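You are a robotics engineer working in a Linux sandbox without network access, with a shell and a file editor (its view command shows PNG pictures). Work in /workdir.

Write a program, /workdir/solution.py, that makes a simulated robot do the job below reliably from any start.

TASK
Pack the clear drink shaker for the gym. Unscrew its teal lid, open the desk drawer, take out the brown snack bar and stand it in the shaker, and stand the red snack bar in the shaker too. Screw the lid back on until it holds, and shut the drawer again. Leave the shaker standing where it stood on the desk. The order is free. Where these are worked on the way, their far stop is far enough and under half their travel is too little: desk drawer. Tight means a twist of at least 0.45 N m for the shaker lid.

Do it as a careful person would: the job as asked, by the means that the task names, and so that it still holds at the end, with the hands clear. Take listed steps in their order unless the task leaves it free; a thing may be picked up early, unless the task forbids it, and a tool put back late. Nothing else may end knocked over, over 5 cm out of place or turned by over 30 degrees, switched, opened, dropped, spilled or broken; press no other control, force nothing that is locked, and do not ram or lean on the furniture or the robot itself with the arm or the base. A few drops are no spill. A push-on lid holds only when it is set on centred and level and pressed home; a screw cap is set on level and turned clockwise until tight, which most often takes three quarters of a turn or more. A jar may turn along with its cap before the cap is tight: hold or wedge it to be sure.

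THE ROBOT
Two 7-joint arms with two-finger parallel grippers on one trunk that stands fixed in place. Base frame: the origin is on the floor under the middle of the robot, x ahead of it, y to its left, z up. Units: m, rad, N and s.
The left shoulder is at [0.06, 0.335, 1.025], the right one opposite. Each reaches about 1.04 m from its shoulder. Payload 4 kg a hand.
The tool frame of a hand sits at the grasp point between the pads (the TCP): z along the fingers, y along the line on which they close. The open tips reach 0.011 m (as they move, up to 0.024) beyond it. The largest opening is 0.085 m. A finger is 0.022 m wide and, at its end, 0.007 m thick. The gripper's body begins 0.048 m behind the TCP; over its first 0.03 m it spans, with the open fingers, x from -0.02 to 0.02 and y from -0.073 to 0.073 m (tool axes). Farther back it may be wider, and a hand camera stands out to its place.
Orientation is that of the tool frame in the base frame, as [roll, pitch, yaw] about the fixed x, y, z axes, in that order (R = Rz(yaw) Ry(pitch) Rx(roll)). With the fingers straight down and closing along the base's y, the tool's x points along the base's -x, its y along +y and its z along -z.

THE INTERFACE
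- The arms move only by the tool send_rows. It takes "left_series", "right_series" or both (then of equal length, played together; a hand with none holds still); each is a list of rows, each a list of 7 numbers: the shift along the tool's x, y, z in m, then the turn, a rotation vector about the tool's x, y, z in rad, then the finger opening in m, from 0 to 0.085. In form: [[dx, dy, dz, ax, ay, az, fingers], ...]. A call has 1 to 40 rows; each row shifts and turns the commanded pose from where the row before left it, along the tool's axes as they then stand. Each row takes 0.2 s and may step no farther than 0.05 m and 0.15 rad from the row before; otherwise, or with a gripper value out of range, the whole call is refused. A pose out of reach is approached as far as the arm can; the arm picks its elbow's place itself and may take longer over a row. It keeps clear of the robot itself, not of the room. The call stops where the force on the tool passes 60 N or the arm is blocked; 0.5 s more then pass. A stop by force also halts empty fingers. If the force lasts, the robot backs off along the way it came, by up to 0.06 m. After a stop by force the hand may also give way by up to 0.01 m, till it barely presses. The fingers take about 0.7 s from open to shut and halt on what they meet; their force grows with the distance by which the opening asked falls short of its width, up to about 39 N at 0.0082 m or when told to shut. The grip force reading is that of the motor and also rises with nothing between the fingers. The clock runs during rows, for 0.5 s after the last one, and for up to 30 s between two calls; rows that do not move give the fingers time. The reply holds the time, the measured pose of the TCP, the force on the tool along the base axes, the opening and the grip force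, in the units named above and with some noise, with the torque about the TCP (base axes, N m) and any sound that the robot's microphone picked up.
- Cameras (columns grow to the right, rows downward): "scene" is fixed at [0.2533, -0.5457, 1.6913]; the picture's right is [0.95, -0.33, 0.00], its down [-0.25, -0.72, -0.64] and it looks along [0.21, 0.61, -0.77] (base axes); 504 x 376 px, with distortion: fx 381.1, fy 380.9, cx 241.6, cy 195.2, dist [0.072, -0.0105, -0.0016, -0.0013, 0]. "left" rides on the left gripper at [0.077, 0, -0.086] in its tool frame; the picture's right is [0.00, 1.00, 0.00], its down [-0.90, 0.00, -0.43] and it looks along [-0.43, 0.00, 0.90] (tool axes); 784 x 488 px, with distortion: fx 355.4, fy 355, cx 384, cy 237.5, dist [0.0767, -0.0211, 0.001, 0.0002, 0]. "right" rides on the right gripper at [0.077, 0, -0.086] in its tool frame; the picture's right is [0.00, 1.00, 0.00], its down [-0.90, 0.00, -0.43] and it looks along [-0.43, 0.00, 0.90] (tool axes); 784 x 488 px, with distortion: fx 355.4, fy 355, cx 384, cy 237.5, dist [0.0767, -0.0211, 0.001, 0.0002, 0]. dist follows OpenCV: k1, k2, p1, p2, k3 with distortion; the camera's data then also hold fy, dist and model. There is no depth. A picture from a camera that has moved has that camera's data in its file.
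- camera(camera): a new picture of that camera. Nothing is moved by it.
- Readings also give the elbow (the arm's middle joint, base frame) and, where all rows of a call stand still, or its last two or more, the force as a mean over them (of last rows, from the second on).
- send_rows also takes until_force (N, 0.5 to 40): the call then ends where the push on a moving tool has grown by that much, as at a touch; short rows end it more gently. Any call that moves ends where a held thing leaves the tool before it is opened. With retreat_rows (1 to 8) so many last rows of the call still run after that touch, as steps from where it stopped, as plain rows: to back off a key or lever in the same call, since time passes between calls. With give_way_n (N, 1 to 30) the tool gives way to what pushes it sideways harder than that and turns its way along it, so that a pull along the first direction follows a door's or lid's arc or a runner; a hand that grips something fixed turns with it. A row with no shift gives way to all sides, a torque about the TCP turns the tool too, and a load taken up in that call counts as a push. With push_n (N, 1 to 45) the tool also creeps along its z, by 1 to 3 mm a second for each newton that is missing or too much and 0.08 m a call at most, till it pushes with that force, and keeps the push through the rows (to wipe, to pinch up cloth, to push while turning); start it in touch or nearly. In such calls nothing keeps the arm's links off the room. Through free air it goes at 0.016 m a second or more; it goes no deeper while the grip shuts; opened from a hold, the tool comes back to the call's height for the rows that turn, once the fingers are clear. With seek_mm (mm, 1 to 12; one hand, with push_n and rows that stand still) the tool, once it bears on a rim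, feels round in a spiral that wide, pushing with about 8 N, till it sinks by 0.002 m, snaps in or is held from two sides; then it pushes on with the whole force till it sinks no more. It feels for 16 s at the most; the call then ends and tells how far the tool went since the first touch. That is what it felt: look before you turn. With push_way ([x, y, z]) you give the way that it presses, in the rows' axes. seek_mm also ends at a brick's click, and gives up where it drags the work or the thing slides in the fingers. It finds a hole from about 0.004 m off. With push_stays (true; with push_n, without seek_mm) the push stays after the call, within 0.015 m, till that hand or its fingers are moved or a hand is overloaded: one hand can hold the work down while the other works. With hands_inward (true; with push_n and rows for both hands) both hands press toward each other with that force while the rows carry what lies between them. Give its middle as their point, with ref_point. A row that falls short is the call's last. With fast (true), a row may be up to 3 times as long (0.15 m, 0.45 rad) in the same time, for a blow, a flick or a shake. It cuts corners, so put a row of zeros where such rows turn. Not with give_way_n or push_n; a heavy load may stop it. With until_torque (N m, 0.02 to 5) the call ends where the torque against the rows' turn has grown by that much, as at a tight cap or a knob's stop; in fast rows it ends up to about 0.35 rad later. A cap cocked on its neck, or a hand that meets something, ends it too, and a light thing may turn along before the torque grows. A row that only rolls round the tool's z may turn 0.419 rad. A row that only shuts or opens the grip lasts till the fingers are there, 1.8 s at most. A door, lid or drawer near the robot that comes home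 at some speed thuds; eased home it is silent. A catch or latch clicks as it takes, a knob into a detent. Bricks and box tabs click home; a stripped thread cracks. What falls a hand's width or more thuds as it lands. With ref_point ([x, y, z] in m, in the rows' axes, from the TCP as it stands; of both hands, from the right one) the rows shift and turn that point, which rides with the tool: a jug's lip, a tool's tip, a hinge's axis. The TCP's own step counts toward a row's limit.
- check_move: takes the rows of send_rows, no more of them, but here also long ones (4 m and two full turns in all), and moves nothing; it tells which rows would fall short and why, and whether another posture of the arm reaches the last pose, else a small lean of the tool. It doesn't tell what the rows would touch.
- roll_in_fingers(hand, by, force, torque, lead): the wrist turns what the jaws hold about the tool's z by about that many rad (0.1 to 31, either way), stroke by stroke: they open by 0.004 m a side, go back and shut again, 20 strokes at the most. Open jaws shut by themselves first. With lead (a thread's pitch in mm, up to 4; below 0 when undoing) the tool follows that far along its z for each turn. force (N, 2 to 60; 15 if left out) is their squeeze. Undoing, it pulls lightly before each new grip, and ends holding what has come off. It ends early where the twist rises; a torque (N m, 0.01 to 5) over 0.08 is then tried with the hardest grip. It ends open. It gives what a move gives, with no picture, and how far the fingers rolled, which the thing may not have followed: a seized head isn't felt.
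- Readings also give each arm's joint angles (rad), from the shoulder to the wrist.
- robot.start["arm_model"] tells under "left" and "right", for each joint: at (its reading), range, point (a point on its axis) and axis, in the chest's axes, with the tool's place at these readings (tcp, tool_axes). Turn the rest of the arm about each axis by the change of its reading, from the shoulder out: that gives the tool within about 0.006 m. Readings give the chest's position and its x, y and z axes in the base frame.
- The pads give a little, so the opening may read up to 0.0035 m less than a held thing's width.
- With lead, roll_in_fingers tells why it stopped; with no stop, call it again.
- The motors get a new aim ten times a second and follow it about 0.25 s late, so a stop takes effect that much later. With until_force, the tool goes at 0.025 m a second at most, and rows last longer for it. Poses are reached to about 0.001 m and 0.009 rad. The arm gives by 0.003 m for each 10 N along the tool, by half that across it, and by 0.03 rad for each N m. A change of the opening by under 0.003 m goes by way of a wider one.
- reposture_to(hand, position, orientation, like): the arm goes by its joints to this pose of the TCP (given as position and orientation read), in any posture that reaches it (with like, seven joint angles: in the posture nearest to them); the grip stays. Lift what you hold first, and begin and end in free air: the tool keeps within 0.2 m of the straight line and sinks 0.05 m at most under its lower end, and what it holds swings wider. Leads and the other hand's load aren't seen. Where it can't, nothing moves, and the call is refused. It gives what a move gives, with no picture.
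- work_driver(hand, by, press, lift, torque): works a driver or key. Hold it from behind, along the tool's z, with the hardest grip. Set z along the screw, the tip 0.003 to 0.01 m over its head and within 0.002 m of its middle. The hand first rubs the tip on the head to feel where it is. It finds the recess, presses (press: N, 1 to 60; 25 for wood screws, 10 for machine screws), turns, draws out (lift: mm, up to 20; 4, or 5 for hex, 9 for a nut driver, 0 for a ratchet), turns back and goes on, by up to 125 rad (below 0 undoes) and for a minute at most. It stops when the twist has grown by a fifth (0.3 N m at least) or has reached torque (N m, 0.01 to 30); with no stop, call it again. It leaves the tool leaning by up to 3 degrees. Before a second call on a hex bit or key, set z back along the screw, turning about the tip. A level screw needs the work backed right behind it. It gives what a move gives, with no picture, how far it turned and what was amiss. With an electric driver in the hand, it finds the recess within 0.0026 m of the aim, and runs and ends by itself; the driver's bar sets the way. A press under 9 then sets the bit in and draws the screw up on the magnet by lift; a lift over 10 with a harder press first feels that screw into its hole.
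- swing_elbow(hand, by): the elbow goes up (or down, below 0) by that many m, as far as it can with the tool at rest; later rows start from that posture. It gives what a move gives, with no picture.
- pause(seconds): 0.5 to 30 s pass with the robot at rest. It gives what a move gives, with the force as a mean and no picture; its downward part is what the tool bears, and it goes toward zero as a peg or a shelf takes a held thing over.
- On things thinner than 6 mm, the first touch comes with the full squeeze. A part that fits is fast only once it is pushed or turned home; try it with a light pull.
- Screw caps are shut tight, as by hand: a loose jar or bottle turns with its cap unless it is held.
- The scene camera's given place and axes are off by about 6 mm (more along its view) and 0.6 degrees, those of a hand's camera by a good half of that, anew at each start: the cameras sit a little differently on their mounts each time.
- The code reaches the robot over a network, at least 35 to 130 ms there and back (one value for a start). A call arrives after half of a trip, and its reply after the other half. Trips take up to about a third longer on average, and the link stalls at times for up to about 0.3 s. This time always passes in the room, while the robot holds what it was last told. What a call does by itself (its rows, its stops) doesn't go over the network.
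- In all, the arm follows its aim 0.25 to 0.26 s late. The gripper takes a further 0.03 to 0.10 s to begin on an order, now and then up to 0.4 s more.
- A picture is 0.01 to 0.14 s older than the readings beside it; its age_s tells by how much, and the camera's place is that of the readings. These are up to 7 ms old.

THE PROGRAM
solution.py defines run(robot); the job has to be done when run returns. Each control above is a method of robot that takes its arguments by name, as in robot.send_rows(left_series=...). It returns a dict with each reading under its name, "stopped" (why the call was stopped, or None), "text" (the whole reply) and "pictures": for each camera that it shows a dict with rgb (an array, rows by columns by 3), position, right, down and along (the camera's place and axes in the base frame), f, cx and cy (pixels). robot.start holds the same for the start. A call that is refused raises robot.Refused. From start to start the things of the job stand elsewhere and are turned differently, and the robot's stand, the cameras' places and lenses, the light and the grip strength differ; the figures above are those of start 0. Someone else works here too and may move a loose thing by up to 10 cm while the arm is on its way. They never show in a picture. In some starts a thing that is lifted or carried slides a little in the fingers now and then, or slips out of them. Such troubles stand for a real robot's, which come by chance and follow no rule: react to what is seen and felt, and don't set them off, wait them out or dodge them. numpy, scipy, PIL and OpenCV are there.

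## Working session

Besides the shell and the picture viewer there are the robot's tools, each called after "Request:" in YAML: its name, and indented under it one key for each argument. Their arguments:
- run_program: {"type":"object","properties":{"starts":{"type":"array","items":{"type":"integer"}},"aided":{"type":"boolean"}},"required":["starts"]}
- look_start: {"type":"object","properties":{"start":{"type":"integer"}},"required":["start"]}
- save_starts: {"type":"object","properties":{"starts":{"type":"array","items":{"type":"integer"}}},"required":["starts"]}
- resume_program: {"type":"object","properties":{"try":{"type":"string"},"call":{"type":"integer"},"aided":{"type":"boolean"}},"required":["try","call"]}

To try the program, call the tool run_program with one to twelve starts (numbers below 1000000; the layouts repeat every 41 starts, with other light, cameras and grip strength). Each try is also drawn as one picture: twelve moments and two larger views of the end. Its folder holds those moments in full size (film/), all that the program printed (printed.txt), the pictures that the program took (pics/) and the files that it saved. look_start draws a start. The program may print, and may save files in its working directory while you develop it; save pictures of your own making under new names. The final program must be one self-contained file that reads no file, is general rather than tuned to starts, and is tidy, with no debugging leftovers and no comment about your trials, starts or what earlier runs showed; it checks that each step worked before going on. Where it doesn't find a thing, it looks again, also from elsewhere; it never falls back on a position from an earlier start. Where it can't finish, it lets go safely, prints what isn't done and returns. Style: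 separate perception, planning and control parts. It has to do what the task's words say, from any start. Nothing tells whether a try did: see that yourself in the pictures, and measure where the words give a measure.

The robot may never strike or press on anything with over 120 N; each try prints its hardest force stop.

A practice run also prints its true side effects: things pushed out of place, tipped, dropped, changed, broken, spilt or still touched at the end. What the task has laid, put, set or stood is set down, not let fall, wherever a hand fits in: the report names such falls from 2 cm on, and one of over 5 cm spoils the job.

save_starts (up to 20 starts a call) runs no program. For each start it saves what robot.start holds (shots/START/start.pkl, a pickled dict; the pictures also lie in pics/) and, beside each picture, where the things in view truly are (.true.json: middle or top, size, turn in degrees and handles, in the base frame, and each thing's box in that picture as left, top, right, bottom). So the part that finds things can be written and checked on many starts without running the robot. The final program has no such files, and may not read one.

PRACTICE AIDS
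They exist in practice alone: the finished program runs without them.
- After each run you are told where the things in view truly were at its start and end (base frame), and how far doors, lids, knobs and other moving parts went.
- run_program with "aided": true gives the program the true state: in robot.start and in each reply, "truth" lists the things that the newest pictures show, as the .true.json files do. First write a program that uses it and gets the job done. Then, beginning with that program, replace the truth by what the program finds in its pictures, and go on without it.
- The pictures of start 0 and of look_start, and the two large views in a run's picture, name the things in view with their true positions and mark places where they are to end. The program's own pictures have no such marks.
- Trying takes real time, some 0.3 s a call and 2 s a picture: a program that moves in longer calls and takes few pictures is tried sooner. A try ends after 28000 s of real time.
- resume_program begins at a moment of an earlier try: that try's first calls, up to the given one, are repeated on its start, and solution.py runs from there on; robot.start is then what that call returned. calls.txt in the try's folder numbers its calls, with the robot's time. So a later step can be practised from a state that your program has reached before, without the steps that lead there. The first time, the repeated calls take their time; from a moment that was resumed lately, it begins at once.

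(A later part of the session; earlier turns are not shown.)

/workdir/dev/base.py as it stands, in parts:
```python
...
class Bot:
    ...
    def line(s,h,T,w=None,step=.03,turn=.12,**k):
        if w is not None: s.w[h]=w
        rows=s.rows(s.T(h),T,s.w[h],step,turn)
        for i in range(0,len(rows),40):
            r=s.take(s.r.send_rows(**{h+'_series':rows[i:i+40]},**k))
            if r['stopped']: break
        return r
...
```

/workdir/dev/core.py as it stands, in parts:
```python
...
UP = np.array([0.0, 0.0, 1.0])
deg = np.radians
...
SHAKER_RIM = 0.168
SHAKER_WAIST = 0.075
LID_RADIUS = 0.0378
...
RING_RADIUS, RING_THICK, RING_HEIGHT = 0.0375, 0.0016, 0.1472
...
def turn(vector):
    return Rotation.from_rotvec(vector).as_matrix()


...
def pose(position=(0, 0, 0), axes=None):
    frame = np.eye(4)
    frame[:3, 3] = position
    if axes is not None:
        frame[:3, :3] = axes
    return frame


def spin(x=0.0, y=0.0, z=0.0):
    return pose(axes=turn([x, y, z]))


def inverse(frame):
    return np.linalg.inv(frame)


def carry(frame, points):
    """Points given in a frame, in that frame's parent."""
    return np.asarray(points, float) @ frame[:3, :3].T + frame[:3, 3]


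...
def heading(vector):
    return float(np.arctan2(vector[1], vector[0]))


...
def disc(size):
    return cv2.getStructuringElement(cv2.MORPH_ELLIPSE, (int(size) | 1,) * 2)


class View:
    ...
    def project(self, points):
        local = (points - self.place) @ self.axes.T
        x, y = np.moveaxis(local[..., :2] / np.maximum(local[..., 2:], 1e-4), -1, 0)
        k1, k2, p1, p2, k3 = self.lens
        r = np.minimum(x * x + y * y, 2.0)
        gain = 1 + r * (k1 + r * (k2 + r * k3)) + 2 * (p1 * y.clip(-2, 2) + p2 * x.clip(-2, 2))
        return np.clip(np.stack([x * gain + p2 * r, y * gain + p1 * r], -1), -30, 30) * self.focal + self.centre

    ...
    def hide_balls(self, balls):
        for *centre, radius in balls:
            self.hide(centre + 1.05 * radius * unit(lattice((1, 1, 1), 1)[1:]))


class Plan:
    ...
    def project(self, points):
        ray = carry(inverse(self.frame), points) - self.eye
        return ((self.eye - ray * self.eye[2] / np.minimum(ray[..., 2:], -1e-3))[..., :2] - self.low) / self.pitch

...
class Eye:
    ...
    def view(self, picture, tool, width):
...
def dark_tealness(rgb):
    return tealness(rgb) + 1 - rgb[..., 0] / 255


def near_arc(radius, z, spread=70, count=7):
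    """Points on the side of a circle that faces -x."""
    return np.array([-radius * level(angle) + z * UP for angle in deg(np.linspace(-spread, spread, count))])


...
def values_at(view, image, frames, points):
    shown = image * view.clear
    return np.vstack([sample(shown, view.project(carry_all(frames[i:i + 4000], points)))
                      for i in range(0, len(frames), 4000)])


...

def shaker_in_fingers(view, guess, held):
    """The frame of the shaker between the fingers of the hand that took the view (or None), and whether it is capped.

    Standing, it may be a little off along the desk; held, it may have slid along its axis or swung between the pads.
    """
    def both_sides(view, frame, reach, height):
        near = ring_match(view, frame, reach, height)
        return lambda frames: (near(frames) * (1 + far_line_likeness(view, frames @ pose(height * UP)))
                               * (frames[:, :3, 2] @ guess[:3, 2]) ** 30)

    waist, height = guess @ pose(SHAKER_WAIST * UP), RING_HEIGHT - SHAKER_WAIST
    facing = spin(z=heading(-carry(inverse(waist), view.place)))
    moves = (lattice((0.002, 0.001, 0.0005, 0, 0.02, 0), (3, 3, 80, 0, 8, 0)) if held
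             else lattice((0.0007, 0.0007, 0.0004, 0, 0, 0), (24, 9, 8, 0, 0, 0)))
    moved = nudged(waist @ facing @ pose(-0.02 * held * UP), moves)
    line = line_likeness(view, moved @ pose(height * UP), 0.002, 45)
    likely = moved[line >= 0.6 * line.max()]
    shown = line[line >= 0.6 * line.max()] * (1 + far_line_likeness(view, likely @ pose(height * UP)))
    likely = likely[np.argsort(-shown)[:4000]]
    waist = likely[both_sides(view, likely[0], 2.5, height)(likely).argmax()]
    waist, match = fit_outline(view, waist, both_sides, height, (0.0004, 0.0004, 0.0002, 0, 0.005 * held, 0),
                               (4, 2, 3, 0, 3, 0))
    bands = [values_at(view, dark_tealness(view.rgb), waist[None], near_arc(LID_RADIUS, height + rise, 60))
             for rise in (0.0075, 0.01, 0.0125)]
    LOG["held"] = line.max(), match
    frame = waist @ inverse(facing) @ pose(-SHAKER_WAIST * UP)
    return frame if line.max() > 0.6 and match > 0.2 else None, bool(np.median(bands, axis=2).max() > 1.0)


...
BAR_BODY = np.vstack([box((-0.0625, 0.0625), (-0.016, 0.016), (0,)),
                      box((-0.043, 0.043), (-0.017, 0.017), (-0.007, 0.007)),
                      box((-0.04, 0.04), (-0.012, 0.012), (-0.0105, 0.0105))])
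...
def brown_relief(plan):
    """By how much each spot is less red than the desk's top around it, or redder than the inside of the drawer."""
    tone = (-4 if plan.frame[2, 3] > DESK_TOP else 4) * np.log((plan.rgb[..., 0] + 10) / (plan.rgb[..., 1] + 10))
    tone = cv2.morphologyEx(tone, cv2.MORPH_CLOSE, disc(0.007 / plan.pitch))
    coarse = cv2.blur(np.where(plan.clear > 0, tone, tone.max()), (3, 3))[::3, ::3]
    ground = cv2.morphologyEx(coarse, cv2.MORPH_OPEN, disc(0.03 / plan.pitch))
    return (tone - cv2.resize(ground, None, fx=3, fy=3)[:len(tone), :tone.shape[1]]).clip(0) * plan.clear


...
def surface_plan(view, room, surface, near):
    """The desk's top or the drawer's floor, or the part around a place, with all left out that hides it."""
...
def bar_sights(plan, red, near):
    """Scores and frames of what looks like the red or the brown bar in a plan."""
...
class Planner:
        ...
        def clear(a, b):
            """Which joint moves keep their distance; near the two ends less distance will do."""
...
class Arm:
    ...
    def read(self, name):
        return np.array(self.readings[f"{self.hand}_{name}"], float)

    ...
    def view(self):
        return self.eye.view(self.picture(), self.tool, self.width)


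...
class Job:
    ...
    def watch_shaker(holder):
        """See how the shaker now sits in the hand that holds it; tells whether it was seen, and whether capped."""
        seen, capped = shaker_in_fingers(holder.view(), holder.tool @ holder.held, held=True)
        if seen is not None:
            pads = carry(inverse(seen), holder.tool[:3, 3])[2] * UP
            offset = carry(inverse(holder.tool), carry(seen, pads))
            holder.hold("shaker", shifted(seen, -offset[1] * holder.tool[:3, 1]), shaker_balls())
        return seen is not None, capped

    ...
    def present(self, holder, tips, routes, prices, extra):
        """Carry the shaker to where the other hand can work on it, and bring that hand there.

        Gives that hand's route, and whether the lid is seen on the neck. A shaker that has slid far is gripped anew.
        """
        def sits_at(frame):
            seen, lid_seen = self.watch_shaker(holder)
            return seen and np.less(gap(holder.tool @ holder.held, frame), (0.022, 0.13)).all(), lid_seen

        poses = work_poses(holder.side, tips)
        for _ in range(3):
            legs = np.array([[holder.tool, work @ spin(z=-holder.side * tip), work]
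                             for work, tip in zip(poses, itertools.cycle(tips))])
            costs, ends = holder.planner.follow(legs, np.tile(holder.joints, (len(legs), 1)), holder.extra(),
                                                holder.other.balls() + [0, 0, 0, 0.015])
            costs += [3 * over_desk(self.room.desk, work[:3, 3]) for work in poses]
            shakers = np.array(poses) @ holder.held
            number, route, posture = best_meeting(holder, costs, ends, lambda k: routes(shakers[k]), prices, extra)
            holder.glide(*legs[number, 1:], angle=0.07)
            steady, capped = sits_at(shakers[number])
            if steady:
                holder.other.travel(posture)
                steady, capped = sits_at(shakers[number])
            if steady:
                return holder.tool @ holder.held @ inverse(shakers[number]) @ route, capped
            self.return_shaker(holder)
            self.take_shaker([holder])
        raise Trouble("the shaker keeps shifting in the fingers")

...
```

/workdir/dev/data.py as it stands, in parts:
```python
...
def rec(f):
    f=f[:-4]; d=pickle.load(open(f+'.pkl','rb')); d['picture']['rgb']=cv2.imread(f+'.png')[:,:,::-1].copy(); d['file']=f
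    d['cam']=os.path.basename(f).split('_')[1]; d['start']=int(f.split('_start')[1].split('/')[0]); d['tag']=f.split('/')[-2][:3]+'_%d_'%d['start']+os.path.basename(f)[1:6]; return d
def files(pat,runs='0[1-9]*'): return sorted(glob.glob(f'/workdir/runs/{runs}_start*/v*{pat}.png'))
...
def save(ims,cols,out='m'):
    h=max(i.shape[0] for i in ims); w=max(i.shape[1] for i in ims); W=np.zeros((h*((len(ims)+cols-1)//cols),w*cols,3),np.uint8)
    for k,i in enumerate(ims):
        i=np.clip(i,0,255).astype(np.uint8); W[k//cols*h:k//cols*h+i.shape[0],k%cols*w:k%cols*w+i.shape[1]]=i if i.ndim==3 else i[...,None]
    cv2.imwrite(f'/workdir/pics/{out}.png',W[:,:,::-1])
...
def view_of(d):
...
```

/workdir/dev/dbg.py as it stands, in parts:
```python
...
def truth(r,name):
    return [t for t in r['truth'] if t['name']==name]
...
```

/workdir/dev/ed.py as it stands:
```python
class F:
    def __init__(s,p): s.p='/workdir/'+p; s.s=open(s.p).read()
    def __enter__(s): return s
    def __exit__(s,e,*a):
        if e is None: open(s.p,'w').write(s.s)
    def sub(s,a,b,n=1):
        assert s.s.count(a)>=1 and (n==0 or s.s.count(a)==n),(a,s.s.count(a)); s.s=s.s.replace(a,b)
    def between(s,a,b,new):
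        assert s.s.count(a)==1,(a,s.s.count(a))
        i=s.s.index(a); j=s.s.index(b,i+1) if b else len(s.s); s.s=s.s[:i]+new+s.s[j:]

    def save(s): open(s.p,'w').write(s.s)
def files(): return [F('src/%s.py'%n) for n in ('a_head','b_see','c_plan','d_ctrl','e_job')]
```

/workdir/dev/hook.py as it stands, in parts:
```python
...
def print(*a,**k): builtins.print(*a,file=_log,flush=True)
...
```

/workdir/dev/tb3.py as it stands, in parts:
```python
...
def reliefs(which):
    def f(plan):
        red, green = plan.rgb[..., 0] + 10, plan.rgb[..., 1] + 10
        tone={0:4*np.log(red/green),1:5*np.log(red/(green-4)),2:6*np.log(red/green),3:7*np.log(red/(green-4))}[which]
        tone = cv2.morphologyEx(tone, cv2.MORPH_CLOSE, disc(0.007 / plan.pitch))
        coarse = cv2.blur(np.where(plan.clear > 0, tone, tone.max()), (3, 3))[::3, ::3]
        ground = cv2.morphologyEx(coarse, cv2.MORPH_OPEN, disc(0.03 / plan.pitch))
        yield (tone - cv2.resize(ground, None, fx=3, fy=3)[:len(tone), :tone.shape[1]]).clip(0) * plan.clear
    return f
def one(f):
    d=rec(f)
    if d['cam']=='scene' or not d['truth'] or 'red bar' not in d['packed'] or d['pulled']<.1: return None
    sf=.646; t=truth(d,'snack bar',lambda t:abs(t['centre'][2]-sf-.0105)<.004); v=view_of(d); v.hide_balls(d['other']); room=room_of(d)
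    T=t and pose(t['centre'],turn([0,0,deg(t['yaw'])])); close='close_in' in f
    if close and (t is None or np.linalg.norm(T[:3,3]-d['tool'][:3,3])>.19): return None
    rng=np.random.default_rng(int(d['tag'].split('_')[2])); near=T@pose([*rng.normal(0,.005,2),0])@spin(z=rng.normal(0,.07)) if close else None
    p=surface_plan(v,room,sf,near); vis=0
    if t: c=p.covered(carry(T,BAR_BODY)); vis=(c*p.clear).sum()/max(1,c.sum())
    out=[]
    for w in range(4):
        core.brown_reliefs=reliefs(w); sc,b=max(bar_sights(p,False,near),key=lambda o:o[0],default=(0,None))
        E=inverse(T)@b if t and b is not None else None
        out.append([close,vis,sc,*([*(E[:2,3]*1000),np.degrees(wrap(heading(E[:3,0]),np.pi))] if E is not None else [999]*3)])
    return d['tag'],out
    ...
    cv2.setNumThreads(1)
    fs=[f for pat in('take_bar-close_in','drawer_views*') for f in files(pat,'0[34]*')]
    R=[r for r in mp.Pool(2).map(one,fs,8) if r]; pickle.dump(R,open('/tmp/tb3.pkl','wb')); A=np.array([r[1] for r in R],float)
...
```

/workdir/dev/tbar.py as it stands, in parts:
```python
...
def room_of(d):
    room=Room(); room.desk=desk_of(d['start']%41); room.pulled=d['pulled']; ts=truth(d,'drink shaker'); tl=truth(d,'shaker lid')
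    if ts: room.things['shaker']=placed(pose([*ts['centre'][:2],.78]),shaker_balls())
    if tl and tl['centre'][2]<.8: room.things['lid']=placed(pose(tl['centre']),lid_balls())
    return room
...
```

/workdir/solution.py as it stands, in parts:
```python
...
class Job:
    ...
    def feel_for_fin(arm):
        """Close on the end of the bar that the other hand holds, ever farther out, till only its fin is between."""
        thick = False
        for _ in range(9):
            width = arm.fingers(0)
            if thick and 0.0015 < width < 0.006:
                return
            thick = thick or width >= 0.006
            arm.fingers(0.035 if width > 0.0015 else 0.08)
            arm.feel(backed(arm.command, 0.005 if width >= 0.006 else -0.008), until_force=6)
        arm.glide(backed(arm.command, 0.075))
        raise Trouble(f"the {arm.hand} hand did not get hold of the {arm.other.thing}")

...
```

View /workdir/pics/m.png

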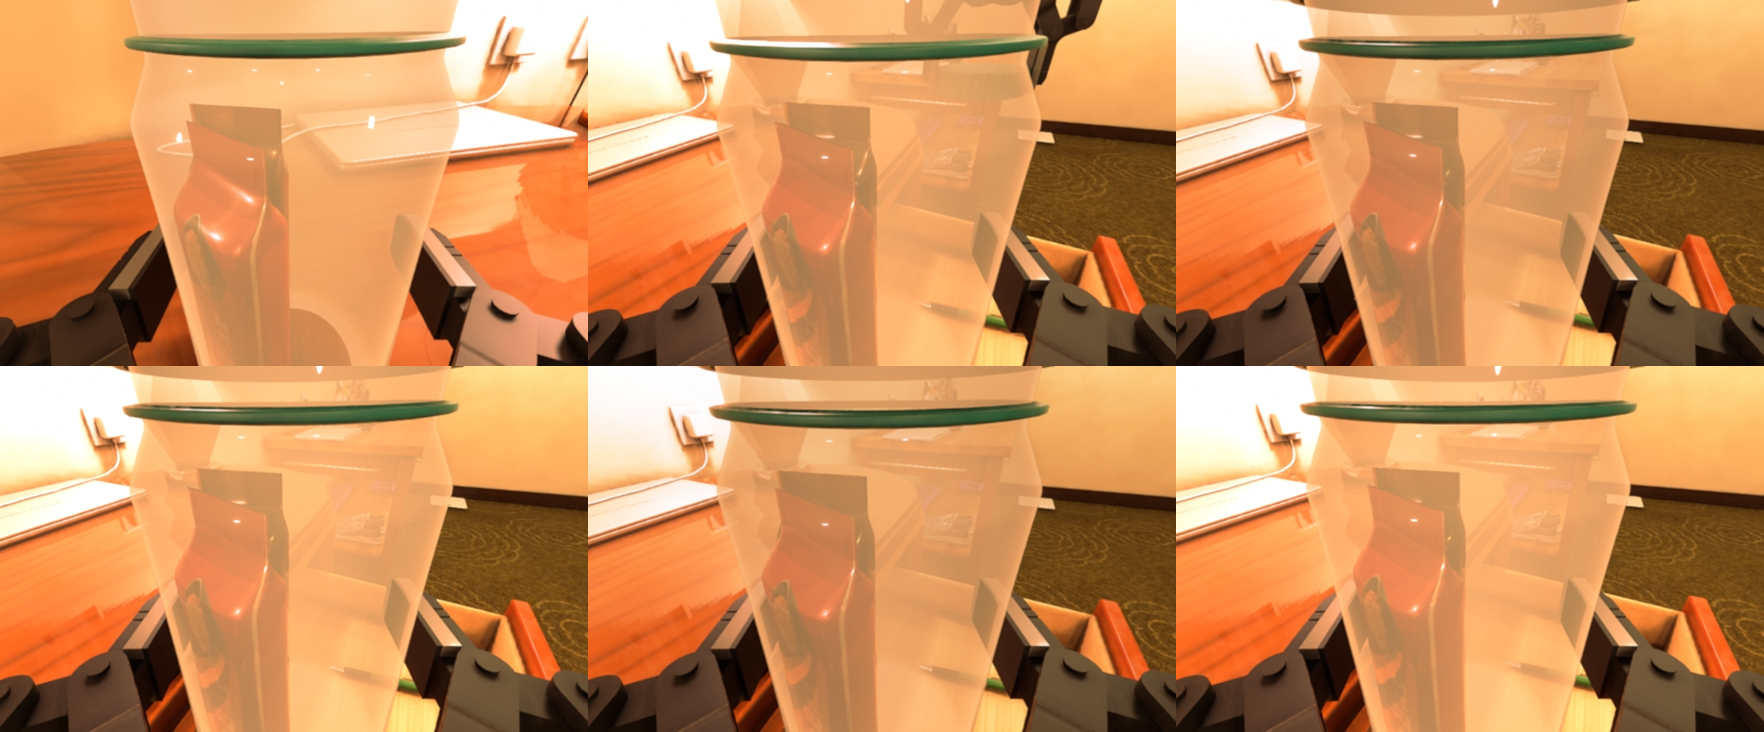

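```bash
cd /workdir/dev; cp -r ../src ../src_bak9; python3 - <<'EOF'
from ed import *
a,b,c,d,e=files()
a.sub('SHAKER_WAIST = 0.075','SHAKER_WAIST = 0.081')
b.sub('''    bands = [values_at(view, dark_tealness(view.rgb), waist[None], near_arc(LID_RADIUS, height + rise, 60))
             for rise in (0.0075, 0.01, 0.0125)]
''','')
b.sub('''    return frame if line.max() > 0.6 and match > 0.2 else None, bool(np.median(bands, axis=2).max() > 1.0)''',
'''    return frame if line.max() > 0.6 and match > 0.2 else None, not neck_is_bare(view, waist @ pose(height * UP))''')
b.sub('''def shaker_in_fingers(view, guess, held):
    """The frame of the shaker between the fingers of the hand that took the view (or None), and whether it is capped.
''','''def neck_is_bare(view, frame):
    """Whether the neck over a ring at this frame is in view, and shows no lid."""
    pallor = 2 - dark_tealness(view.rgb)
    bands = [values_at(view, pallor, frame[None], near_arc(LID_RADIUS, rise, 60)) for rise in (0.0075, 0.01, 0.0125)]
    return bool(np.median(bands, axis=2).min() > 1.0)


def shaker_in_fingers(view, guess, held):
    """The frame of the shaker in the fingers of the hand that took the view (or None), and whether it may be capped.
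''')
e.sub('tells whether it was seen, and whether capped."""','tells whether it was seen, and may be capped."""')
e.sub("and whether the lid is seen on the neck. A shaker","and whether the lid may be on the neck. A shaker")
a.save(); b.save(); e.save()
EOF
cd ..; ./build; grep -n "0\.075\|SHAKER_WAIST" src/*.py | cut -c1-170; cd dev; cat > tw3.py <<'EOF'
from data import *
for f in files('watch_shaker','058')[:0]+sorted(glob.glob('/workdir/runs/058_start357/v3[0-4]*watch_shaker.png'))+sorted(glob.glob('/workdir/runs/055_start341/v3[67]*watch_shaker.png')):
    d=rec(f); v=view_of(d); F,cap=shaker_in_fingers(v,d['tool']@d['held'],True); W=F@spin(z=heading(-carry(inverse(F),v.place)))
    print(d['tag'],os.path.basename(f).split('_',2)[2][:10],cap,'top band row if 6 mm lower',np.median(v.project(carry(W,near_arc(LID_RADIUS,RING_HEIGHT+.0125-.006,60)))[:,1]).round())
EOF
python3 tw3.py
```

```text
src/a_head.py:25:SHAKER_WAIST = 0.081
src/b_see.py:405:    waist, height = guess @ pose(SHAKER_WAIST * UP), RING_HEIGHT - SHAKER_WAIST
src/b_see.py:418:    frame = waist @ inverse(facing) @ pose(-SHAKER_WAIST * UP)
src/c_plan.py:372:    return pose(shaker[:3, 3] + SHAKER_WAIST * UP, aim(azimuth, deg(87))) @ pose([0, 0, -0.001])
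src/e_job.py:376:                routes.append([shifted(backed(grip, 0.16), 0.06 * UP), shifted(backed(grip, 0.075), 0.012 * UP), grip,
src/e_job.py:414:        offset = carry(inverse(arm.tool), carry(self.shaker, SHAKER_WAIST * UP))
src/e_job.py:417:            offset = carry(inverse(arm.tool), carry(self.shaker, SHAKER_WAIST * UP))
src/e_job.py:826:            giver, costs, postures, lambda k: [[backed(grip, 0.075), grip] for grip in things[k] @ grips],
src/e_job.py:863:        arm.glide(backed(arm.command, 0.075))
058_357_317_l present-wa True top band row if 6 mm lower -4.0
058_357_321_l present-wa True top band row if 6 mm lower -5.0
058_357_325_l seat_lid-w True top band row if 6 mm lower -7.0
058_357_330_l seat_lid-w True top band row if 6 mm lower -7.0
058_357_337_l seat_lid-w True top band row if 6 mm lower -5.0
058_357_344_l seat_lid-w True top band row if 6 mm lower -9.0
058_357_349_l return_sha True top band row if 6 mm lower 6.0
055_341_362_r present-wa False top band row if 6 mm lower 68.0
055_341_365_r present-wa False top band row if 6 mm lower 68.0
055_341_369_r seat_lid-w True top band row if 6 mm lower 68.0
055_341_377_r present-wa True top band row if 6 mm lower 68.0
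055_341_379_r present-wa True top band row if 6 mm lower 68.0
```

```bash
cd /workdir/dev; python3 dry2.py $(seq 0 2 40) > /tmp/dry_a.txt 2>&1 & cd /workdir/dev; python3 dry2.py $(seq 1 2 39) > /tmp/dry_b.txt 2>&1; wait; cat /tmp/dry_a.txt /tmp/dry_b.txt | wc -l; sort -n /tmp/dry_a.txt /tmp/dry_b.txt | grep "FAIL\|OTHER\|ROOM\|short\|Error" | cut -c1-230
```

```text
41
```

```bash
cd /workdir; sed -n '/== pack brown/,/== cap/p' runs/058_start361/log.txt | grep -v feel_for_fin | cut -c1-160 | head -22; cd dev; cat > fd6.py <<'EOF'
from tbar import *
ims=[]
for n in sys.argv[2:]:
    d=rec(glob.glob(f'/workdir/runs/{sys.argv[1]}/v{n}*.png')[0]); v=view_of(d); v.hide_balls(d['other']); t=truth(d,'snack bar',lambda t:t['centre'][2]<.7); T=pose(t['centre'],turn([0,0,deg(t['yaw'])]))
    p=surface_plan(v,room_of(d),.646,T); im=np.clip(1.6*p.rgb*(.5+.5*p.clear[...,None]),0,255).astype(np.uint8).copy(); sc,F=max(bar_sights(p,False,T),key=lambda o:o[0])
    for X,c in((T,(0,255,0)),(F,(0,255,255))): cv2.polylines(im,[cv2.convexHull(p.project(carry(X,BAR_BODY)).astype(np.int32))],True,c,1)
    ims+=[cv2.resize(x,None,fx=1.5,fy=1.5) for x in (im,np.dstack([brown_relief(p)*200]*3))]
save(ims,4)
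EOF
python3 fd6.py 058_start361 247 249 257 259
```

```text
== pack brown bar call 193 t 404.4
196   see find_bar take_bar/locate_bar (-1.0 -2.5 0.5) -0 deg [2.72 2.02] 
199    PLAN brown bar 0 ('r', 0.08, 'lean 0', 'tilt 30')
205   see find_bar take_bar/close_in (-0.6 -0.4 0.5) 0 deg [2.88 1.72] 
207   see find_bar take_bar/close_in (0.4 -0.1 0.5) -0 deg [2.92 1.73] 
210 r take_bar/grip_bar (509.3 -112.8 679.6) F [ 3.3 -0.7  2. ] Mz -0.06 w 1.7 
215   see find_bar take_bar/locate_bar (-0.3 2.5 0.5) -1 deg [2.8  1.74] 
217    PLAN brown bar 0 ('l', 0.08, 'lean -0', 'tilt 42')
222   see find_bar take_bar/close_in (9.0 -0.7 0.5) -2 deg ERR [2.27 1.32] 
224   see find_bar take_bar/close_in (6.6 -0.1 0.5) -2 deg ERR [2.3  1.64] 
227 l take_bar/grip_bar (517.3 -21.5 674.7) F [ 5.  -0.5  2. ] Mz -0.23 w 37.5 
235   see find_bar take_bar/locate_bar (-0.0 4.8 0.5) -0 deg [2.83 1.63] 
240    PLAN brown bar 0 ('l', 0.058, 'lean -0', 'tilt 42')
245   see find_bar take_bar/close_in (7.7 -1.0 0.5) -0 deg ERR [2.36 1.83] 
247   see find_bar take_bar/close_in (-25.3 -1.2 0.5) -2 deg ERR [2.31 1.26] 
249   see find_bar take_bar/close_in (-30.0 5.5 0.5) 1 deg ERR [2.24 1.72] 
252    PLAN brown bar 0 ('l', 0.058, 'lean -0', 'tilt 15')
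257   see find_bar take_bar/close_in (-19.6 1.4 0.5) 1 deg ERR [2.36 1.41] 
259   see find_bar take_bar/close_in (-19.4 1.9 0.5) 2 deg ERR [2.24 1.28] 
262 l take_bar/grip_bar (526.5 -5.0 673.4) F [0.9 0.1 0.7] Mz -0.02 w 33.6 
263    held l brown bar (-18.1 -1.5 5.1) tilt 0 grip_bar/lift_bar F [-0.5 -0.6 -0.1] [0.2 0.9 0. ]
295    held r brown bar (1.7 2.0 1.3) tilt 48 pack/hand_over F [-0.6 -0.2  0.8] [0.1 0.  0.4]
```

View /workdir/pics/m.png

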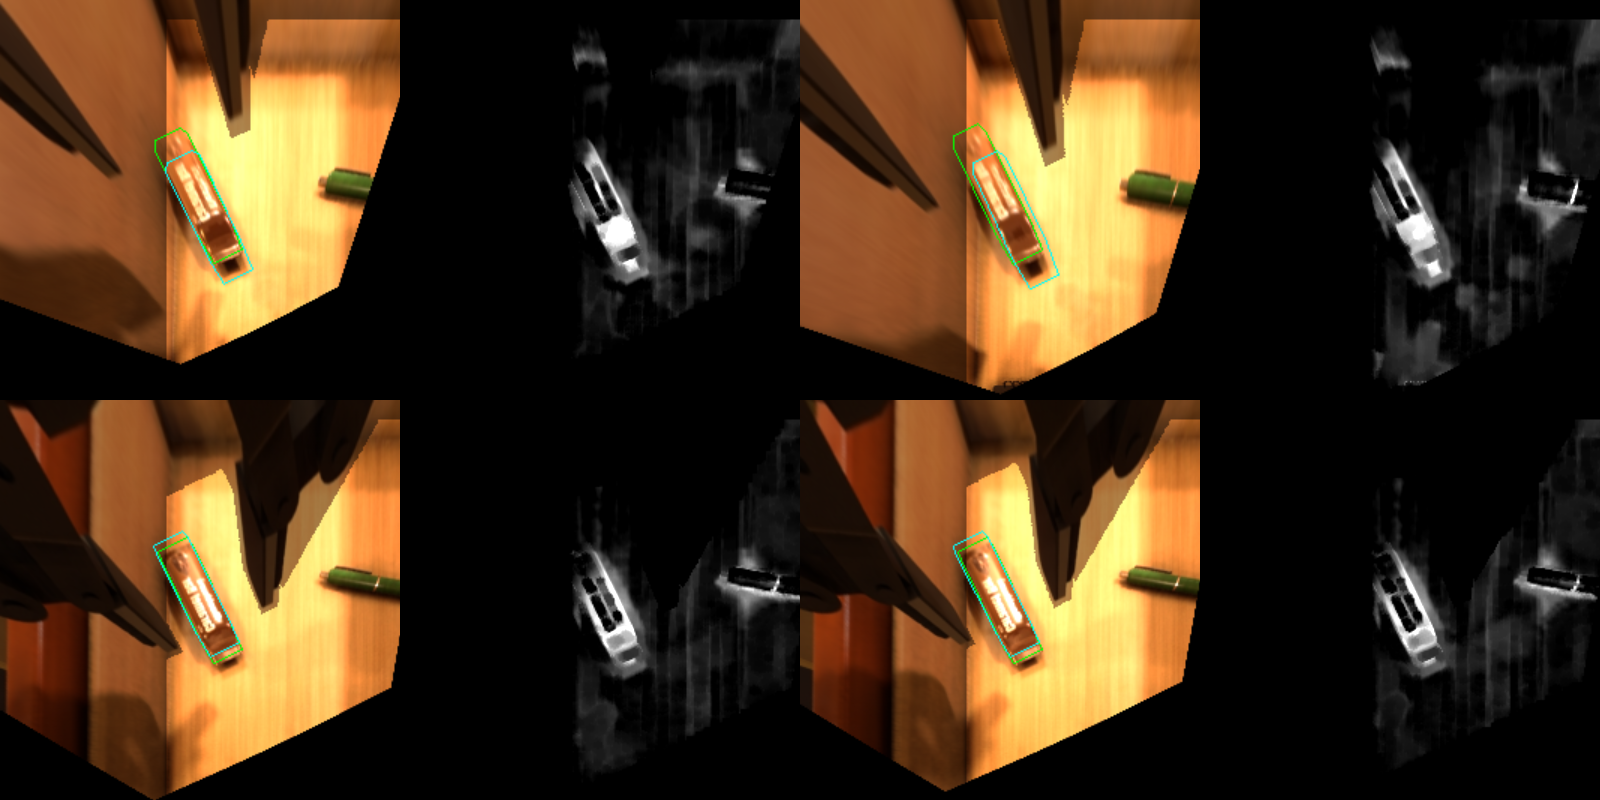

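```bash
cd /workdir/dev; python3 - <<'EOF'
import re
s=open('tb3.py').read()
s=re.sub(r"tone=\{0:.*\[which\]","tone=4*np.log(red/green)",s).replace("disc(0.007 / plan.pitch)","disc((.007,.010,.013,.016)[which] / plan.pitch)").replace("        yield (tone","        return (tone").replace("core.brown_reliefs=","core.brown_relief=").replace("for f in files(pat,'0[34]*')]","for f in files(pat,'0[34]*')+files(pat,'05[58]')]")
open('tb3.py','w').write(s)
EOF
python3 tb3.py
```

```text
[0] 0 103 wrong 1 true sc [1.51 1.96 2.55] false sc [0.84 1.65 1.81] bad 7 p50 [1.5 1.4 0.7] p90 [8.4 3.6 4.5]
[0] 1 159 wrong 0 true sc [1.4  2.24 2.68] false sc [] bad 7 p50 [1.7 0.7 0.5] p90 [8.1 2.2 1.7]
[1] 0 103 wrong 2 true sc [1.46 1.99 2.59] false sc [1.59 1.67 1.82] bad 9 p50 [1.4 1.5 0.7] p90 [9.8 3.9 3.2]
[1] 1 159 wrong 0 true sc [1.4  2.29 2.75] false sc [] bad 4 p50 [1.7 0.7 0.5] p90 [7.7 2.3 1.9]
[2] 0 103 wrong 4 true sc [1.39 2.07 2.7 ] false sc [1.74 1.77 1.83] bad 9 p50 [1.5 1.4 0.7] p90 [9.4 4.6 4.1]
[2] 1 159 wrong 0 true sc [1.38 2.32 2.83] false sc [] bad 5 p50 [1.5 0.8 0.6] p90 [6.6 2.5 2.1]
[3] 0 103 wrong 2 true sc [1.42 2.02 2.73] false sc [1.57 1.73 1.82] bad 9 p50 [1.3 1.4 0.8] p90 [10.1  4.6  5.1]
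[3] 1 159 wrong 0 true sc [1.38 2.39 2.86] false sc [] bad 8 p50 [1.3 0.8 0.6] p90 [6.  2.5 2.1]
```

```bash
cd /workdir/dev; python3 - <<'EOF'
from ed import *
a,b,c,d,e=files()
a.sub('SHAKER_WAIST = 0.081','SHAKER_WAIST = 0.082')
e.sub('''        thick = False
        for _ in range(9):''','''        thick = False
        for _ in range(12):''')
a.save(); e.save()
EOF
cd ..; ./build; grep -n "SHAKER_WAIST = " solution.py
```

```text
25:SHAKER_WAIST = 0.082
```

Request:
run_program:
  starts: [357,328,329,330,333,336,338,342,352,367]
  aided: true

```text
start 357: the program ran to its end; ended at 800 s after 398 calls; force stops 0; side effects: none; picture: runs/059_start357/film.png
truly, at the start (base frame, m): drink shaker middle [0.87, 0.133, 0.864], turned -12.0 degrees; desk drawer middle [0.845, 0.009, 0.661], slid to 0.0 (shut 0.0, open 0.3); snack bar middle [0.907, -0.17, 0.79], turned -23.0 degrees
truly, at the end (base frame, m): drink shaker middle [0.874, 0.131, 0.864], turned -12.0 degrees; desk drawer middle [0.845, 0.009, 0.661], slid to 0.0 (shut 0.0, open 0.3); snack bar middle [0.855, 0.127, 0.846], turned 91.0 degrees; snack bar middle [0.866, 0.149, 0.846], turned -71.0 degrees
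truly, parts that move: desk drawer slides from 0 (shut) to 300 (open) mm: 0 at the start, 0 to 300 on the way, 0 at the end; laptop lid turns from 0 (shut) to 125 (open) degrees: -0 at the start, -0 to -0 on the way, -0 at the end; desk lamp switch slides from 0 (shut) to 4 (open) mm: -0 at the start, -0 to -0 on the way, -0 at the end

start 328: the program ran to its end; ended at 896 s after 434 calls; force stops 0; side effects: none; picture: runs/059_start328/film.png
truly, at the start (base frame, m): drink shaker middle [0.837, 0.203, 0.864], turned 36.0 degrees; desk drawer middle [0.795, 0.059, 0.661], slid to 0.0 (shut 0.0, open 0.3); snack bar middle [0.667, 0.094, 0.79], turned 70.0 degrees
truly, at the end (base frame, m): drink shaker middle [0.846, 0.201, 0.864], turned 40.0 degrees; desk drawer middle [0.795, 0.059, 0.661], slid to 0.0 (shut 0.0, open 0.3); snack bar middle [0.863, 0.206, 0.846], turned 130.0 degrees; snack bar middle [0.84, 0.212, 0.844], turned -43.0 degrees
truly, parts that move: desk drawer slides from 0 (shut) to 300 (open) mm: 0 at the start, 0 to 300 on the way, 0 at the end; laptop lid turns from 0 (shut) to 125 (open) degrees: -0 at the start, -0 to -0 on the way, -0 at the end; desk lamp switch slides from 0 (shut) to 4 (open) mm: -0 at the start, -0 to -0 on the way, -0 at the end

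start 329: the program ran to its end; ended at 813 s after 411 calls; force stops 0; side effects: none; picture: runs/059_start329/film.png
truly, at the start (base frame, m): drink shaker middle [0.995, -0.027, 0.864], turned -72.0 degrees; desk drawer middle [0.895, -0.241, 0.661], slid to 0.0 (shut 0.0, open 0.3); snack bar middle [0.859, -0.173, 0.79], turned 100.0 degrees
truly, at the end (base frame, m): drink shaker middle [0.991, -0.034, 0.864], turned -57.0 degrees; desk drawer middle [0.895, -0.241, 0.661], slid to -0.0 (shut 0.0, open 0.3); snack bar middle [0.978, -0.023, 0.846], turned -95.0 degrees; snack bar middle [0.99, -0.044, 0.844], turned -78.0 degrees
truly, parts that move: desk drawer slides from 0 (shut) to 300 (open) mm: 0 at the start, 0 to 300 on the way, -0 at the end; laptop lid turns from 0 (shut) to 125 (open) degrees: -0 at the start, -0 to -0 on the way, -0 at the end

start 330: the program ran to its end; ended at 925 s after 442 calls; force stops 0; side effects: none; picture: runs/059_start330/film.png
truly, at the start (base frame, m): drink shaker middle [0.813, 0.327, 0.864], turned -10.0 degrees; desk drawer middle [0.845, 0.009, 0.661], slid to 0.0 (shut 0.0, open 0.3); snack bar middle [0.917, -0.014, 0.79], turned -68.0 degrees
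truly, at the end (base frame, m): drink shaker middle [0.812, 0.326, 0.864], turned -10.0 degrees; desk drawer middle [0.845, 0.009, 0.661], slid to 0.0 (shut 0.0, open 0.3); snack bar middle [0.817, 0.337, 0.843], turned 69.0 degrees; snack bar middle [0.808, 0.317, 0.843], turned 68.0 degrees
truly, parts that move: desk drawer slides from 0 (shut) to 300 (open) mm: 0 at the start, 0 to 300 on the way, 0 at the end; desk lamp switch slides from 0 (shut) to 4 (open) mm: -0 at the start, -0 to -0 on the way, -0 at the end; laptop lid turns from 0 (shut) to 125 (open) degrees: -0 at the start, -0 to -0 on the way, -0 at the end

start 333: the program ran to its end; ended at 828 s after 395 calls; force stops 0; side effects: none; picture: runs/059_start333/film.png
truly, at the start (base frame, m): drink shaker middle [0.86, 0.247, 0.864], turned 65.0 degrees; desk drawer middle [0.895, 0.059, 0.661], slid to 0.0 (shut 0.0, open 0.3); snack bar middle [1.002, 0.161, 0.79], turned -63.0 degrees
truly, at the end (base frame, m): drink shaker middle [0.862, 0.243, 0.864], turned 69.0 degrees; desk drawer middle [0.895, 0.059, 0.661], slid to 0.0 (shut 0.0, open 0.3); snack bar middle [0.861, 0.243, 0.839], turned -55.0 degrees; snack bar middle [0.99, 0.249, 0.79], turned -95.0 degrees
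truly, parts that move: desk drawer slides from 0 (shut) to 300 (open) mm: 0 at the start, 0 to 300 on the way, 0 at the end; desk lamp switch slides from 0 (shut) to 4 (open) mm: -0 at the start, -0 to -0 on the way, -0 at the end; laptop lid turns from 0 (shut) to 125 (open) degrees: -0 at the start, -0 to -0 on the way, -0 at the end

start 336: the program ran to its end; ended at 879 s after 414 calls; force stops 0; side effects: none; picture: runs/059_start336/film.png
truly, at the start (base frame, m): drink shaker middle [0.909, 0.359, 0.864], turned -136.0 degrees; desk drawer middle [0.895, 0.059, 0.661], slid to 0.0 (shut 0.0, open 0.3); snack bar middle [0.867, -0.041, 0.79], turned 12.0 degrees
truly, at the end (base frame, m): drink shaker middle [0.913, 0.359, 0.864], turned -133.0 degrees; desk drawer middle [0.895, 0.059, 0.661], slid to 0.0 (shut 0.0, open 0.3); snack bar middle [0.93, 0.362, 0.846], turned -106.0 degrees; snack bar middle [0.914, 0.345, 0.845], turned -104.0 degrees
truly, parts that move: desk drawer slides from 0 (shut) to 300 (open) mm: 0 at the start, 0 to 300 on the way, 0 at the end; desk lamp switch slides from 0 (shut) to 4 (open) mm: -0 at the start, -0 to -0 on the way, -0 at the end; laptop lid turns from 0 (shut) to 125 (open) degrees: -0 at the start, -0 to -0 on the way, -0 at the end

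start 338: the program ran to its end; ended at 1085 s after 519 calls; force stops 0; side effects: none; picture: runs/059_start338/film.png
truly, at the start (base frame, m): drink shaker middle [0.694, 0.39, 0.864], turned -121.0 degrees; desk drawer middle [0.662, 0.25, 0.661], slid to 0.0 (shut 0.0, open 0.3); snack bar middle [0.841, 0.192, 0.79], turned -15.0 degrees
truly, at the end (base frame, m): drink shaker middle [0.697, 0.387, 0.864], turned -120.0 degrees; desk drawer middle [0.662, 0.25, 0.661], slid to 0.0 (shut 0.0, open 0.3); snack bar middle [0.704, 0.398, 0.843], turned 59.0 degrees; snack bar middle [0.691, 0.38, 0.843], turned 57.0 degrees; shaker lid middle [0.697, 0.387, 0.941], turned -127.0 degrees
truly, parts that move: desk drawer slides from 0 (shut) to 300 (open) mm: 0 at the start, 0 to 223.7 on the way, 0 at the end; laptop lid turns from 0 (shut) to 125 (open) degrees: -0 at the start, -0 to -0 on the way, -0 at the end

start 342: the program ran to its end; ended at 793 s after 398 calls; force stops 0; side effects: none; picture: runs/059_start342/film.png
truly, at the start (base frame, m): drink shaker middle [0.972, 0.185, 0.864], turned 34.0 degrees; desk drawer middle [0.945, 0.109, 0.661], slid to 0.0 (shut 0.0, open 0.3); snack bar middle [0.837, -0.073, 0.79], turned 141.0 degrees
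truly, at the end (base frame, m): drink shaker middle [0.975, 0.183, 0.864], turned 33.0 degrees; desk drawer middle [0.945, 0.109, 0.661], slid to -0.0 (shut 0.0, open 0.3); snack bar middle [0.97, 0.195, 0.845], turned 93.0 degrees; snack bar middle [0.972, 0.173, 0.845], turned -91.0 degrees
truly, parts that move: desk drawer slides from 0 (shut) to 300 (open) mm: 0 at the start, 0 to 300 on the way, -0 at the end; laptop lid turns from 0 (shut) to 125 (open) degrees: -0 at the start, -0 to -0 on the way, -0 at the end; desk lamp switch slides from 0 (shut) to 4 (open) mm: -0 at the start, -0 to -0 on the way, -0 at the end

start 352: the program ran to its end; ended at 1107 s after 541 calls; force stops 0; side effects: none; picture: runs/059_start352/film.png
truly, at the start (base frame, m): drink shaker middle [0.852, 0.344, 0.864], turned 70.0 degrees; desk drawer middle [0.945, 0.109, 0.661], slid to 0.0 (shut 0.0, open 0.3); snack bar middle [0.831, -0.01, 0.79], turned 99.0 degrees
truly, at the end (base frame, m): drink shaker middle [0.857, 0.343, 0.864], turned 82.0 degrees; desk drawer middle [0.945, 0.109, 0.661], slid to -0.0 (shut 0.0, open 0.3); snack bar middle [0.861, 0.353, 0.844], turned -113.0 degrees; snack bar middle [0.852, 0.333, 0.843], turned -114.0 degrees
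truly, parts that move: desk drawer slides from 0 (shut) to 300 (open) mm: 0 at the start, 0 to 300 on the way, -0 at the end; desk lamp switch slides from 0 (shut) to 4 (open) mm: -0 at the start, -0 to -0 on the way, -0 at the end; laptop lid turns from 0 (shut) to 125 (open) degrees: -0 at the start, -0 to -0 on the way, -0 at the end

start 367: the program ran to its end; ended at 817 s after 401 calls; force stops 0; side effects: none; picture: runs/059_start367/film.png
truly, at the start (base frame, m): drink shaker middle [0.895, 0.181, 0.864], turned -92.0 degrees; desk drawer middle [0.895, -0.041, 0.661], slid to 0.0 (shut 0.0, open 0.3); snack bar middle [0.91, -0.097, 0.79], turned 53.0 degrees
truly, at the end (base frame, m): drink shaker middle [0.897, 0.181, 0.864], turned -86.0 degrees; desk drawer middle [0.895, -0.041, 0.661], slid to 0.0 (shut 0.0, open 0.3); snack bar middle [0.905, 0.172, 0.844], turned 127.0 degrees; snack bar middle [0.892, 0.19, 0.844], turned -59.0 degrees
truly, parts that move: desk drawer slides from 0 (shut) to 300 (open) mm: 0 at the start, 0 to 300 on the way, 0 at the end; desk lamp switch slides from 0 (shut) to 4 (open) mm: -0 at the start, -0 to -0 on the way, -0 at the end; laptop lid turns from 0 (shut) to 125 (open) degrees: -0 at the start, -0 to -0 on the way, -0 at the end
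```

```bash
cd /workdir; dev/sm2 059 2>&1 | cut -c1-170 | head -100
```

```text
## 059_start328
201   see find_bar take_bar/close_in (36.5 -0.3 0.5) -11 deg ERR [1.81 1.67] 
212   see find_bar take_bar/close_in (30.0 -0.1 0.5) -3 deg ERR [2.53 2.36] 
214   see find_bar take_bar/close_in (29.5 -1.7 0.5) -1 deg ERR [2.49 1.77] 
252 !! hand_over/meet reposture_to was refused: it found no way there; nothing moved | 
All done.
## 059_start329
119    MOVED snack bar (10.0 1.0 1.0) since 118 l send_rows take_bar/grip_bar hand at 0.05
All done.
## 059_start330
Trouble: the lid is still caught on the neck.
167    MOVED snack bar (6.0 3.0 0.0) since 166 l send_rows take_bar/grip_bar hand at 0.04
All done.
## 059_start333
114    MOVED snack bar (-23.0 -10.0 0.0) since 113 l send_rows take_bar/drag_bar hand at 0.06
129    MOVED snack bar (14.0 98.0 0.0) since 128 l send_rows take_bar/drag_bar hand at 0.14
Trouble: no hand reaches the red bar.
172 !! hand_over/meet the brown bar left the right hand | 
Trouble: the brown bar left the right hand.
173    MOVED snack bar (105.0 381.0 0.0) since 173 r send_rows let_go hand at 0.40
174    MOVED snack bar (-105.0 -381.0 0.0) since 173 r reposture_to let_go hand at 0.27
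174    MOVED snack bar (105.0 381.0 0.0) since 174 r reposture_to let_go hand at 0.59
175    MOVED snack bar (-105.0 -381.0 0.0) since 174 r reposture_to let_go hand at 0.44
175    MOVED snack bar (105.0 381.0 0.0) since 175 r reposture_to let_go hand at 0.76
176    MOVED snack bar (-105.0 -381.0 0.0) since 175 r reposture_to let_go hand at 0.58
176    MOVED snack bar (105.0 381.0 0.0) since 176 r reposture_to let_go hand at 0.90
177    MOVED snack bar (-105.0 -381.0 0.0) since 176 r reposture_to let_go hand at 0.70
177    MOVED snack bar (105.0 381.0 0.0) since 177 r reposture_to let_go hand at 1.00
178    MOVED snack bar (-105.0 -381.0 0.0) since 177 r send_rows desk_views/overview hand at 0.70
178    MOVED snack bar (105.0 381.0 0.0) since 178 r send_rows desk_views/overview hand at 1.00
179    MOVED snack bar (-105.0 -381.0 0.0) since 178 l camera desk_views/overview hand at 0.86
179    MOVED snack bar (105.0 381.0 0.0) since 179 l camera desk_views/overview hand at 0.73
180    MOVED snack bar (-105.0 -381.0 0.0) since 179 r camera desk_views/overview hand at 0.70
180    MOVED snack bar (105.0 381.0 0.0) since 180 r camera desk_views/overview hand at 1.00
181    MOVED snack bar (-105.0 -381.0 0.0) since 180 r send_rows pack/take_bar hand at 0.70
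181    MOVED snack bar (105.0 381.0 0.0) since 181 r send_rows pack/take_bar hand at 1.00
182    MOVED snack bar (-105.0 -381.0 0.0) since 181 r reposture_to pack/take_bar hand at 0.59
182    MOVED snack bar (105.0 381.0 0.0) since 182 r reposture_to pack/take_bar hand at 0.92
183    MOVED snack bar (-105.0 -381.0 0.0) since 182 r reposture_to pack/take_bar hand at 0.46
183    MOVED snack bar (105.0 381.0 0.0) since 183 r reposture_to pack/take_bar hand at 0.80
184    MOVED snack bar (-105.0 -381.0 0.0) since 183 r reposture_to pack/take_bar hand at 0.30
184    MOVED snack bar (105.0 381.0 0.0) since 184 r reposture_to pack/take_bar hand at 0.65
185    MOVED snack bar (-105.0 -381.0 0.0) since 184 r reposture_to pack/take_bar hand at 0.12
185    MOVED snack bar (105.0 381.0 0.0) since 185 r reposture_to pack/take_bar hand at 0.49
186    MOVED snack bar (-105.0 -381.0 0.0) since 185 r send_rows take_bar/close_in hand at 0.10
186    MOVED snack bar (105.0 381.0 0.0) since 186 r send_rows take_bar/close_in hand at 0.48
187    MOVED snack bar (-105.0 -381.0 0.0) since 186 r camera take_bar/close_in hand at 0.10
187    MOVED snack bar (105.0 381.0 0.0) since 187 r camera take_bar/close_in hand at 0.48
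188    MOVED snack bar (-105.0 -381.0 0.0) since 187 r send_rows take_bar/close_in hand at 0.10
188    MOVED snack bar (105.0 381.0 0.0) since 188 r send_rows take_bar/close_in hand at 0.48
189    MOVED snack bar (-105.0 -381.0 0.0) since 188 r camera take_bar/close_in hand at 0.10
189    MOVED snack bar (105.0 381.0 0.0) since 189 r camera take_bar/close_in hand at 0.48
190    MOVED snack bar (-105.0 -381.0 0.0) since 189 r send_rows take_bar/close_in hand at 0.10
190    MOVED snack bar (105.0 381.0 0.0) since 190 r send_rows take_bar/close_in hand at 0.48
191    MOVED snack bar (-105.0 -381.0 0.0) since 190 r send_rows take_bar/grip_bar hand at 0.05
191    MOVED snack bar (105.0 381.0 0.0) since 191 r send_rows take_bar/grip_bar hand at 0.44
192    MOVED snack bar (-98.0 -382.0 0.0) since 191 r send_rows take_bar/grip_bar hand at 0.05
192    MOVED snack bar (98.0 382.0 0.0) since 192 r send_rows take_bar/grip_bar hand at 0.44
193 !! grip_bar/lift_bar the brown bar left the right hand | 
Trouble: the brown bar left the right hand.
194    MOVED snack bar (-104.0 -393.0 0.0) since 192 r send_rows let_go hand at 0.06
194    MOVED snack bar (104.0 393.0 0.0) since 194 r send_rows let_go hand at 0.45
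195    MOVED snack bar (-104.0 -393.0 0.0) since 194 r send_rows let_go/withdraw hand at 0.11
195    MOVED snack bar (104.0 393.0 0.0) since 195 r send_rows let_go/withdraw hand at 0.49
196    MOVED snack bar (-104.0 -393.0 0.0) since 195 r reposture_to let_go hand at 0.29
196    MOVED snack bar (104.0 393.0 0.0) since 196 r reposture_to let_go hand at 0.65
197    MOVED snack bar (-104.0 -393.0 0.0) since 196 r reposture_to let_go hand at 0.45
197    MOVED snack bar (104.0 393.0 0.0) since 197 r reposture_to let_go hand at 0.80
198    MOVED snack bar (-104.0 -393.0 0.0) since 197 r reposture_to let_go hand at 0.59
198    MOVED snack bar (104.0 393.0 0.0) since 198 r reposture_to let_go hand at 0.92
199    MOVED snack bar (-104.0 -393.0 0.0) since 198 r reposture_to let_go hand at 0.69
199    MOVED snack bar (104.0 393.0 0.0) since 199 r reposture_to let_go hand at 1.00
200    MOVED snack bar (-104.0 -393.0 0.0) since 199 r send_rows desk_views/overview hand at 0.69
200    MOVED snack bar (104.0 393.0 0.0) since 200 r send_rows desk_views/overview hand at 1.00
201    MOVED snack bar (-104.0 -393.0 0.0) since 200 l camera desk_views/overview hand at 0.87
201    MOVED snack bar (104.0 393.0 0.0) since 201 l camera desk_views/overview hand at 0.73
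202    MOVED snack bar (-104.0 -393.0 0.0) since 201 r camera desk_views/overview hand at 0.69
202    MOVED snack bar (104.0 393.0 0.0) since 202 r camera desk_views/overview hand at 1.00
203    MOVED snack bar (-104.0 -393.0 0.0) since 202 r send_rows pack/take_bar hand at 0.69
203    MOVED snack bar (104.0 393.0 0.0) since 203 r send_rows pack/take_bar hand at 1.00
204    MOVED snack bar (-104.0 -393.0 0.0) since 203 r reposture_to pack/take_bar hand at 0.59
204    MOVED snack bar (104.0 393.0 0.0) since 204 r reposture_to pack/take_bar hand at 0.92
205    MOVED snack bar (-104.0 -393.0 0.0) since 204 r reposture_to pack/take_bar hand at 0.45
205    MOVED snack bar (104.0 393.0 0.0) since 205 r reposture_to pack/take_bar hand at 0.80
206    MOVED snack bar (-104.0 -393.0 0.0) since 205 r reposture_to pack/take_bar hand at 0.29
206    MOVED snack bar (104.0 393.0 0.0) since 206 r reposture_to pack/take_bar hand at 0.65
207    MOVED snack bar (-104.0 -393.0 0.0) since 206 r reposture_to pack/take_bar hand at 0.11
207    MOVED snack bar (104.0 393.0 0.0) since 207 r reposture_to pack/take_bar hand at 0.49
208    MOVED snack bar (-104.0 -393.0 0.0) since 207 r send_rows take_bar/close_in hand at 0.09
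208    MOVED snack bar (104.0 393.0 0.0) since 208 r send_rows take_bar/close_in hand at 0.48
209    MOVED snack bar (-104.0 -393.0 0.0) since 208 r camera take_bar/close_in hand at 0.09
209    MOVED snack bar (104.0 393.0 0.0) since 209 r camera take_bar/close_in hand at 0.48
210    MOVED snack bar (-104.0 -393.0 0.0) since 209 r send_rows take_bar/close_in hand at 0.10
210    MOVED snack bar (104.0 393.0 0.0) since 210 r send_rows take_bar/close_in hand at 0.48
211    MOVED snack bar (-104.0 -393.0 0.0) since 210 r camera take_bar/close_in hand at 0.10
211    MOVED snack bar (104.0 393.0 0.0) since 211 r camera take_bar/close_in hand at 0.48
212    MOVED snack bar (-104.0 -393.0 0.0) since 211 r send_rows take_bar/close_in hand at 0.10
212    MOVED snack bar (104.0 393.0 0.0) since 212 r send_rows take_bar/close_in hand at 0.48
213    MOVED snack bar (-104.0 -393.0 0.0) since 212 r send_rows take_bar/grip_bar hand at 0.04
213    MOVED snack bar (104.0 393.0 0.0) since 213 r send_rows take_bar/grip_bar hand at 0.44
```

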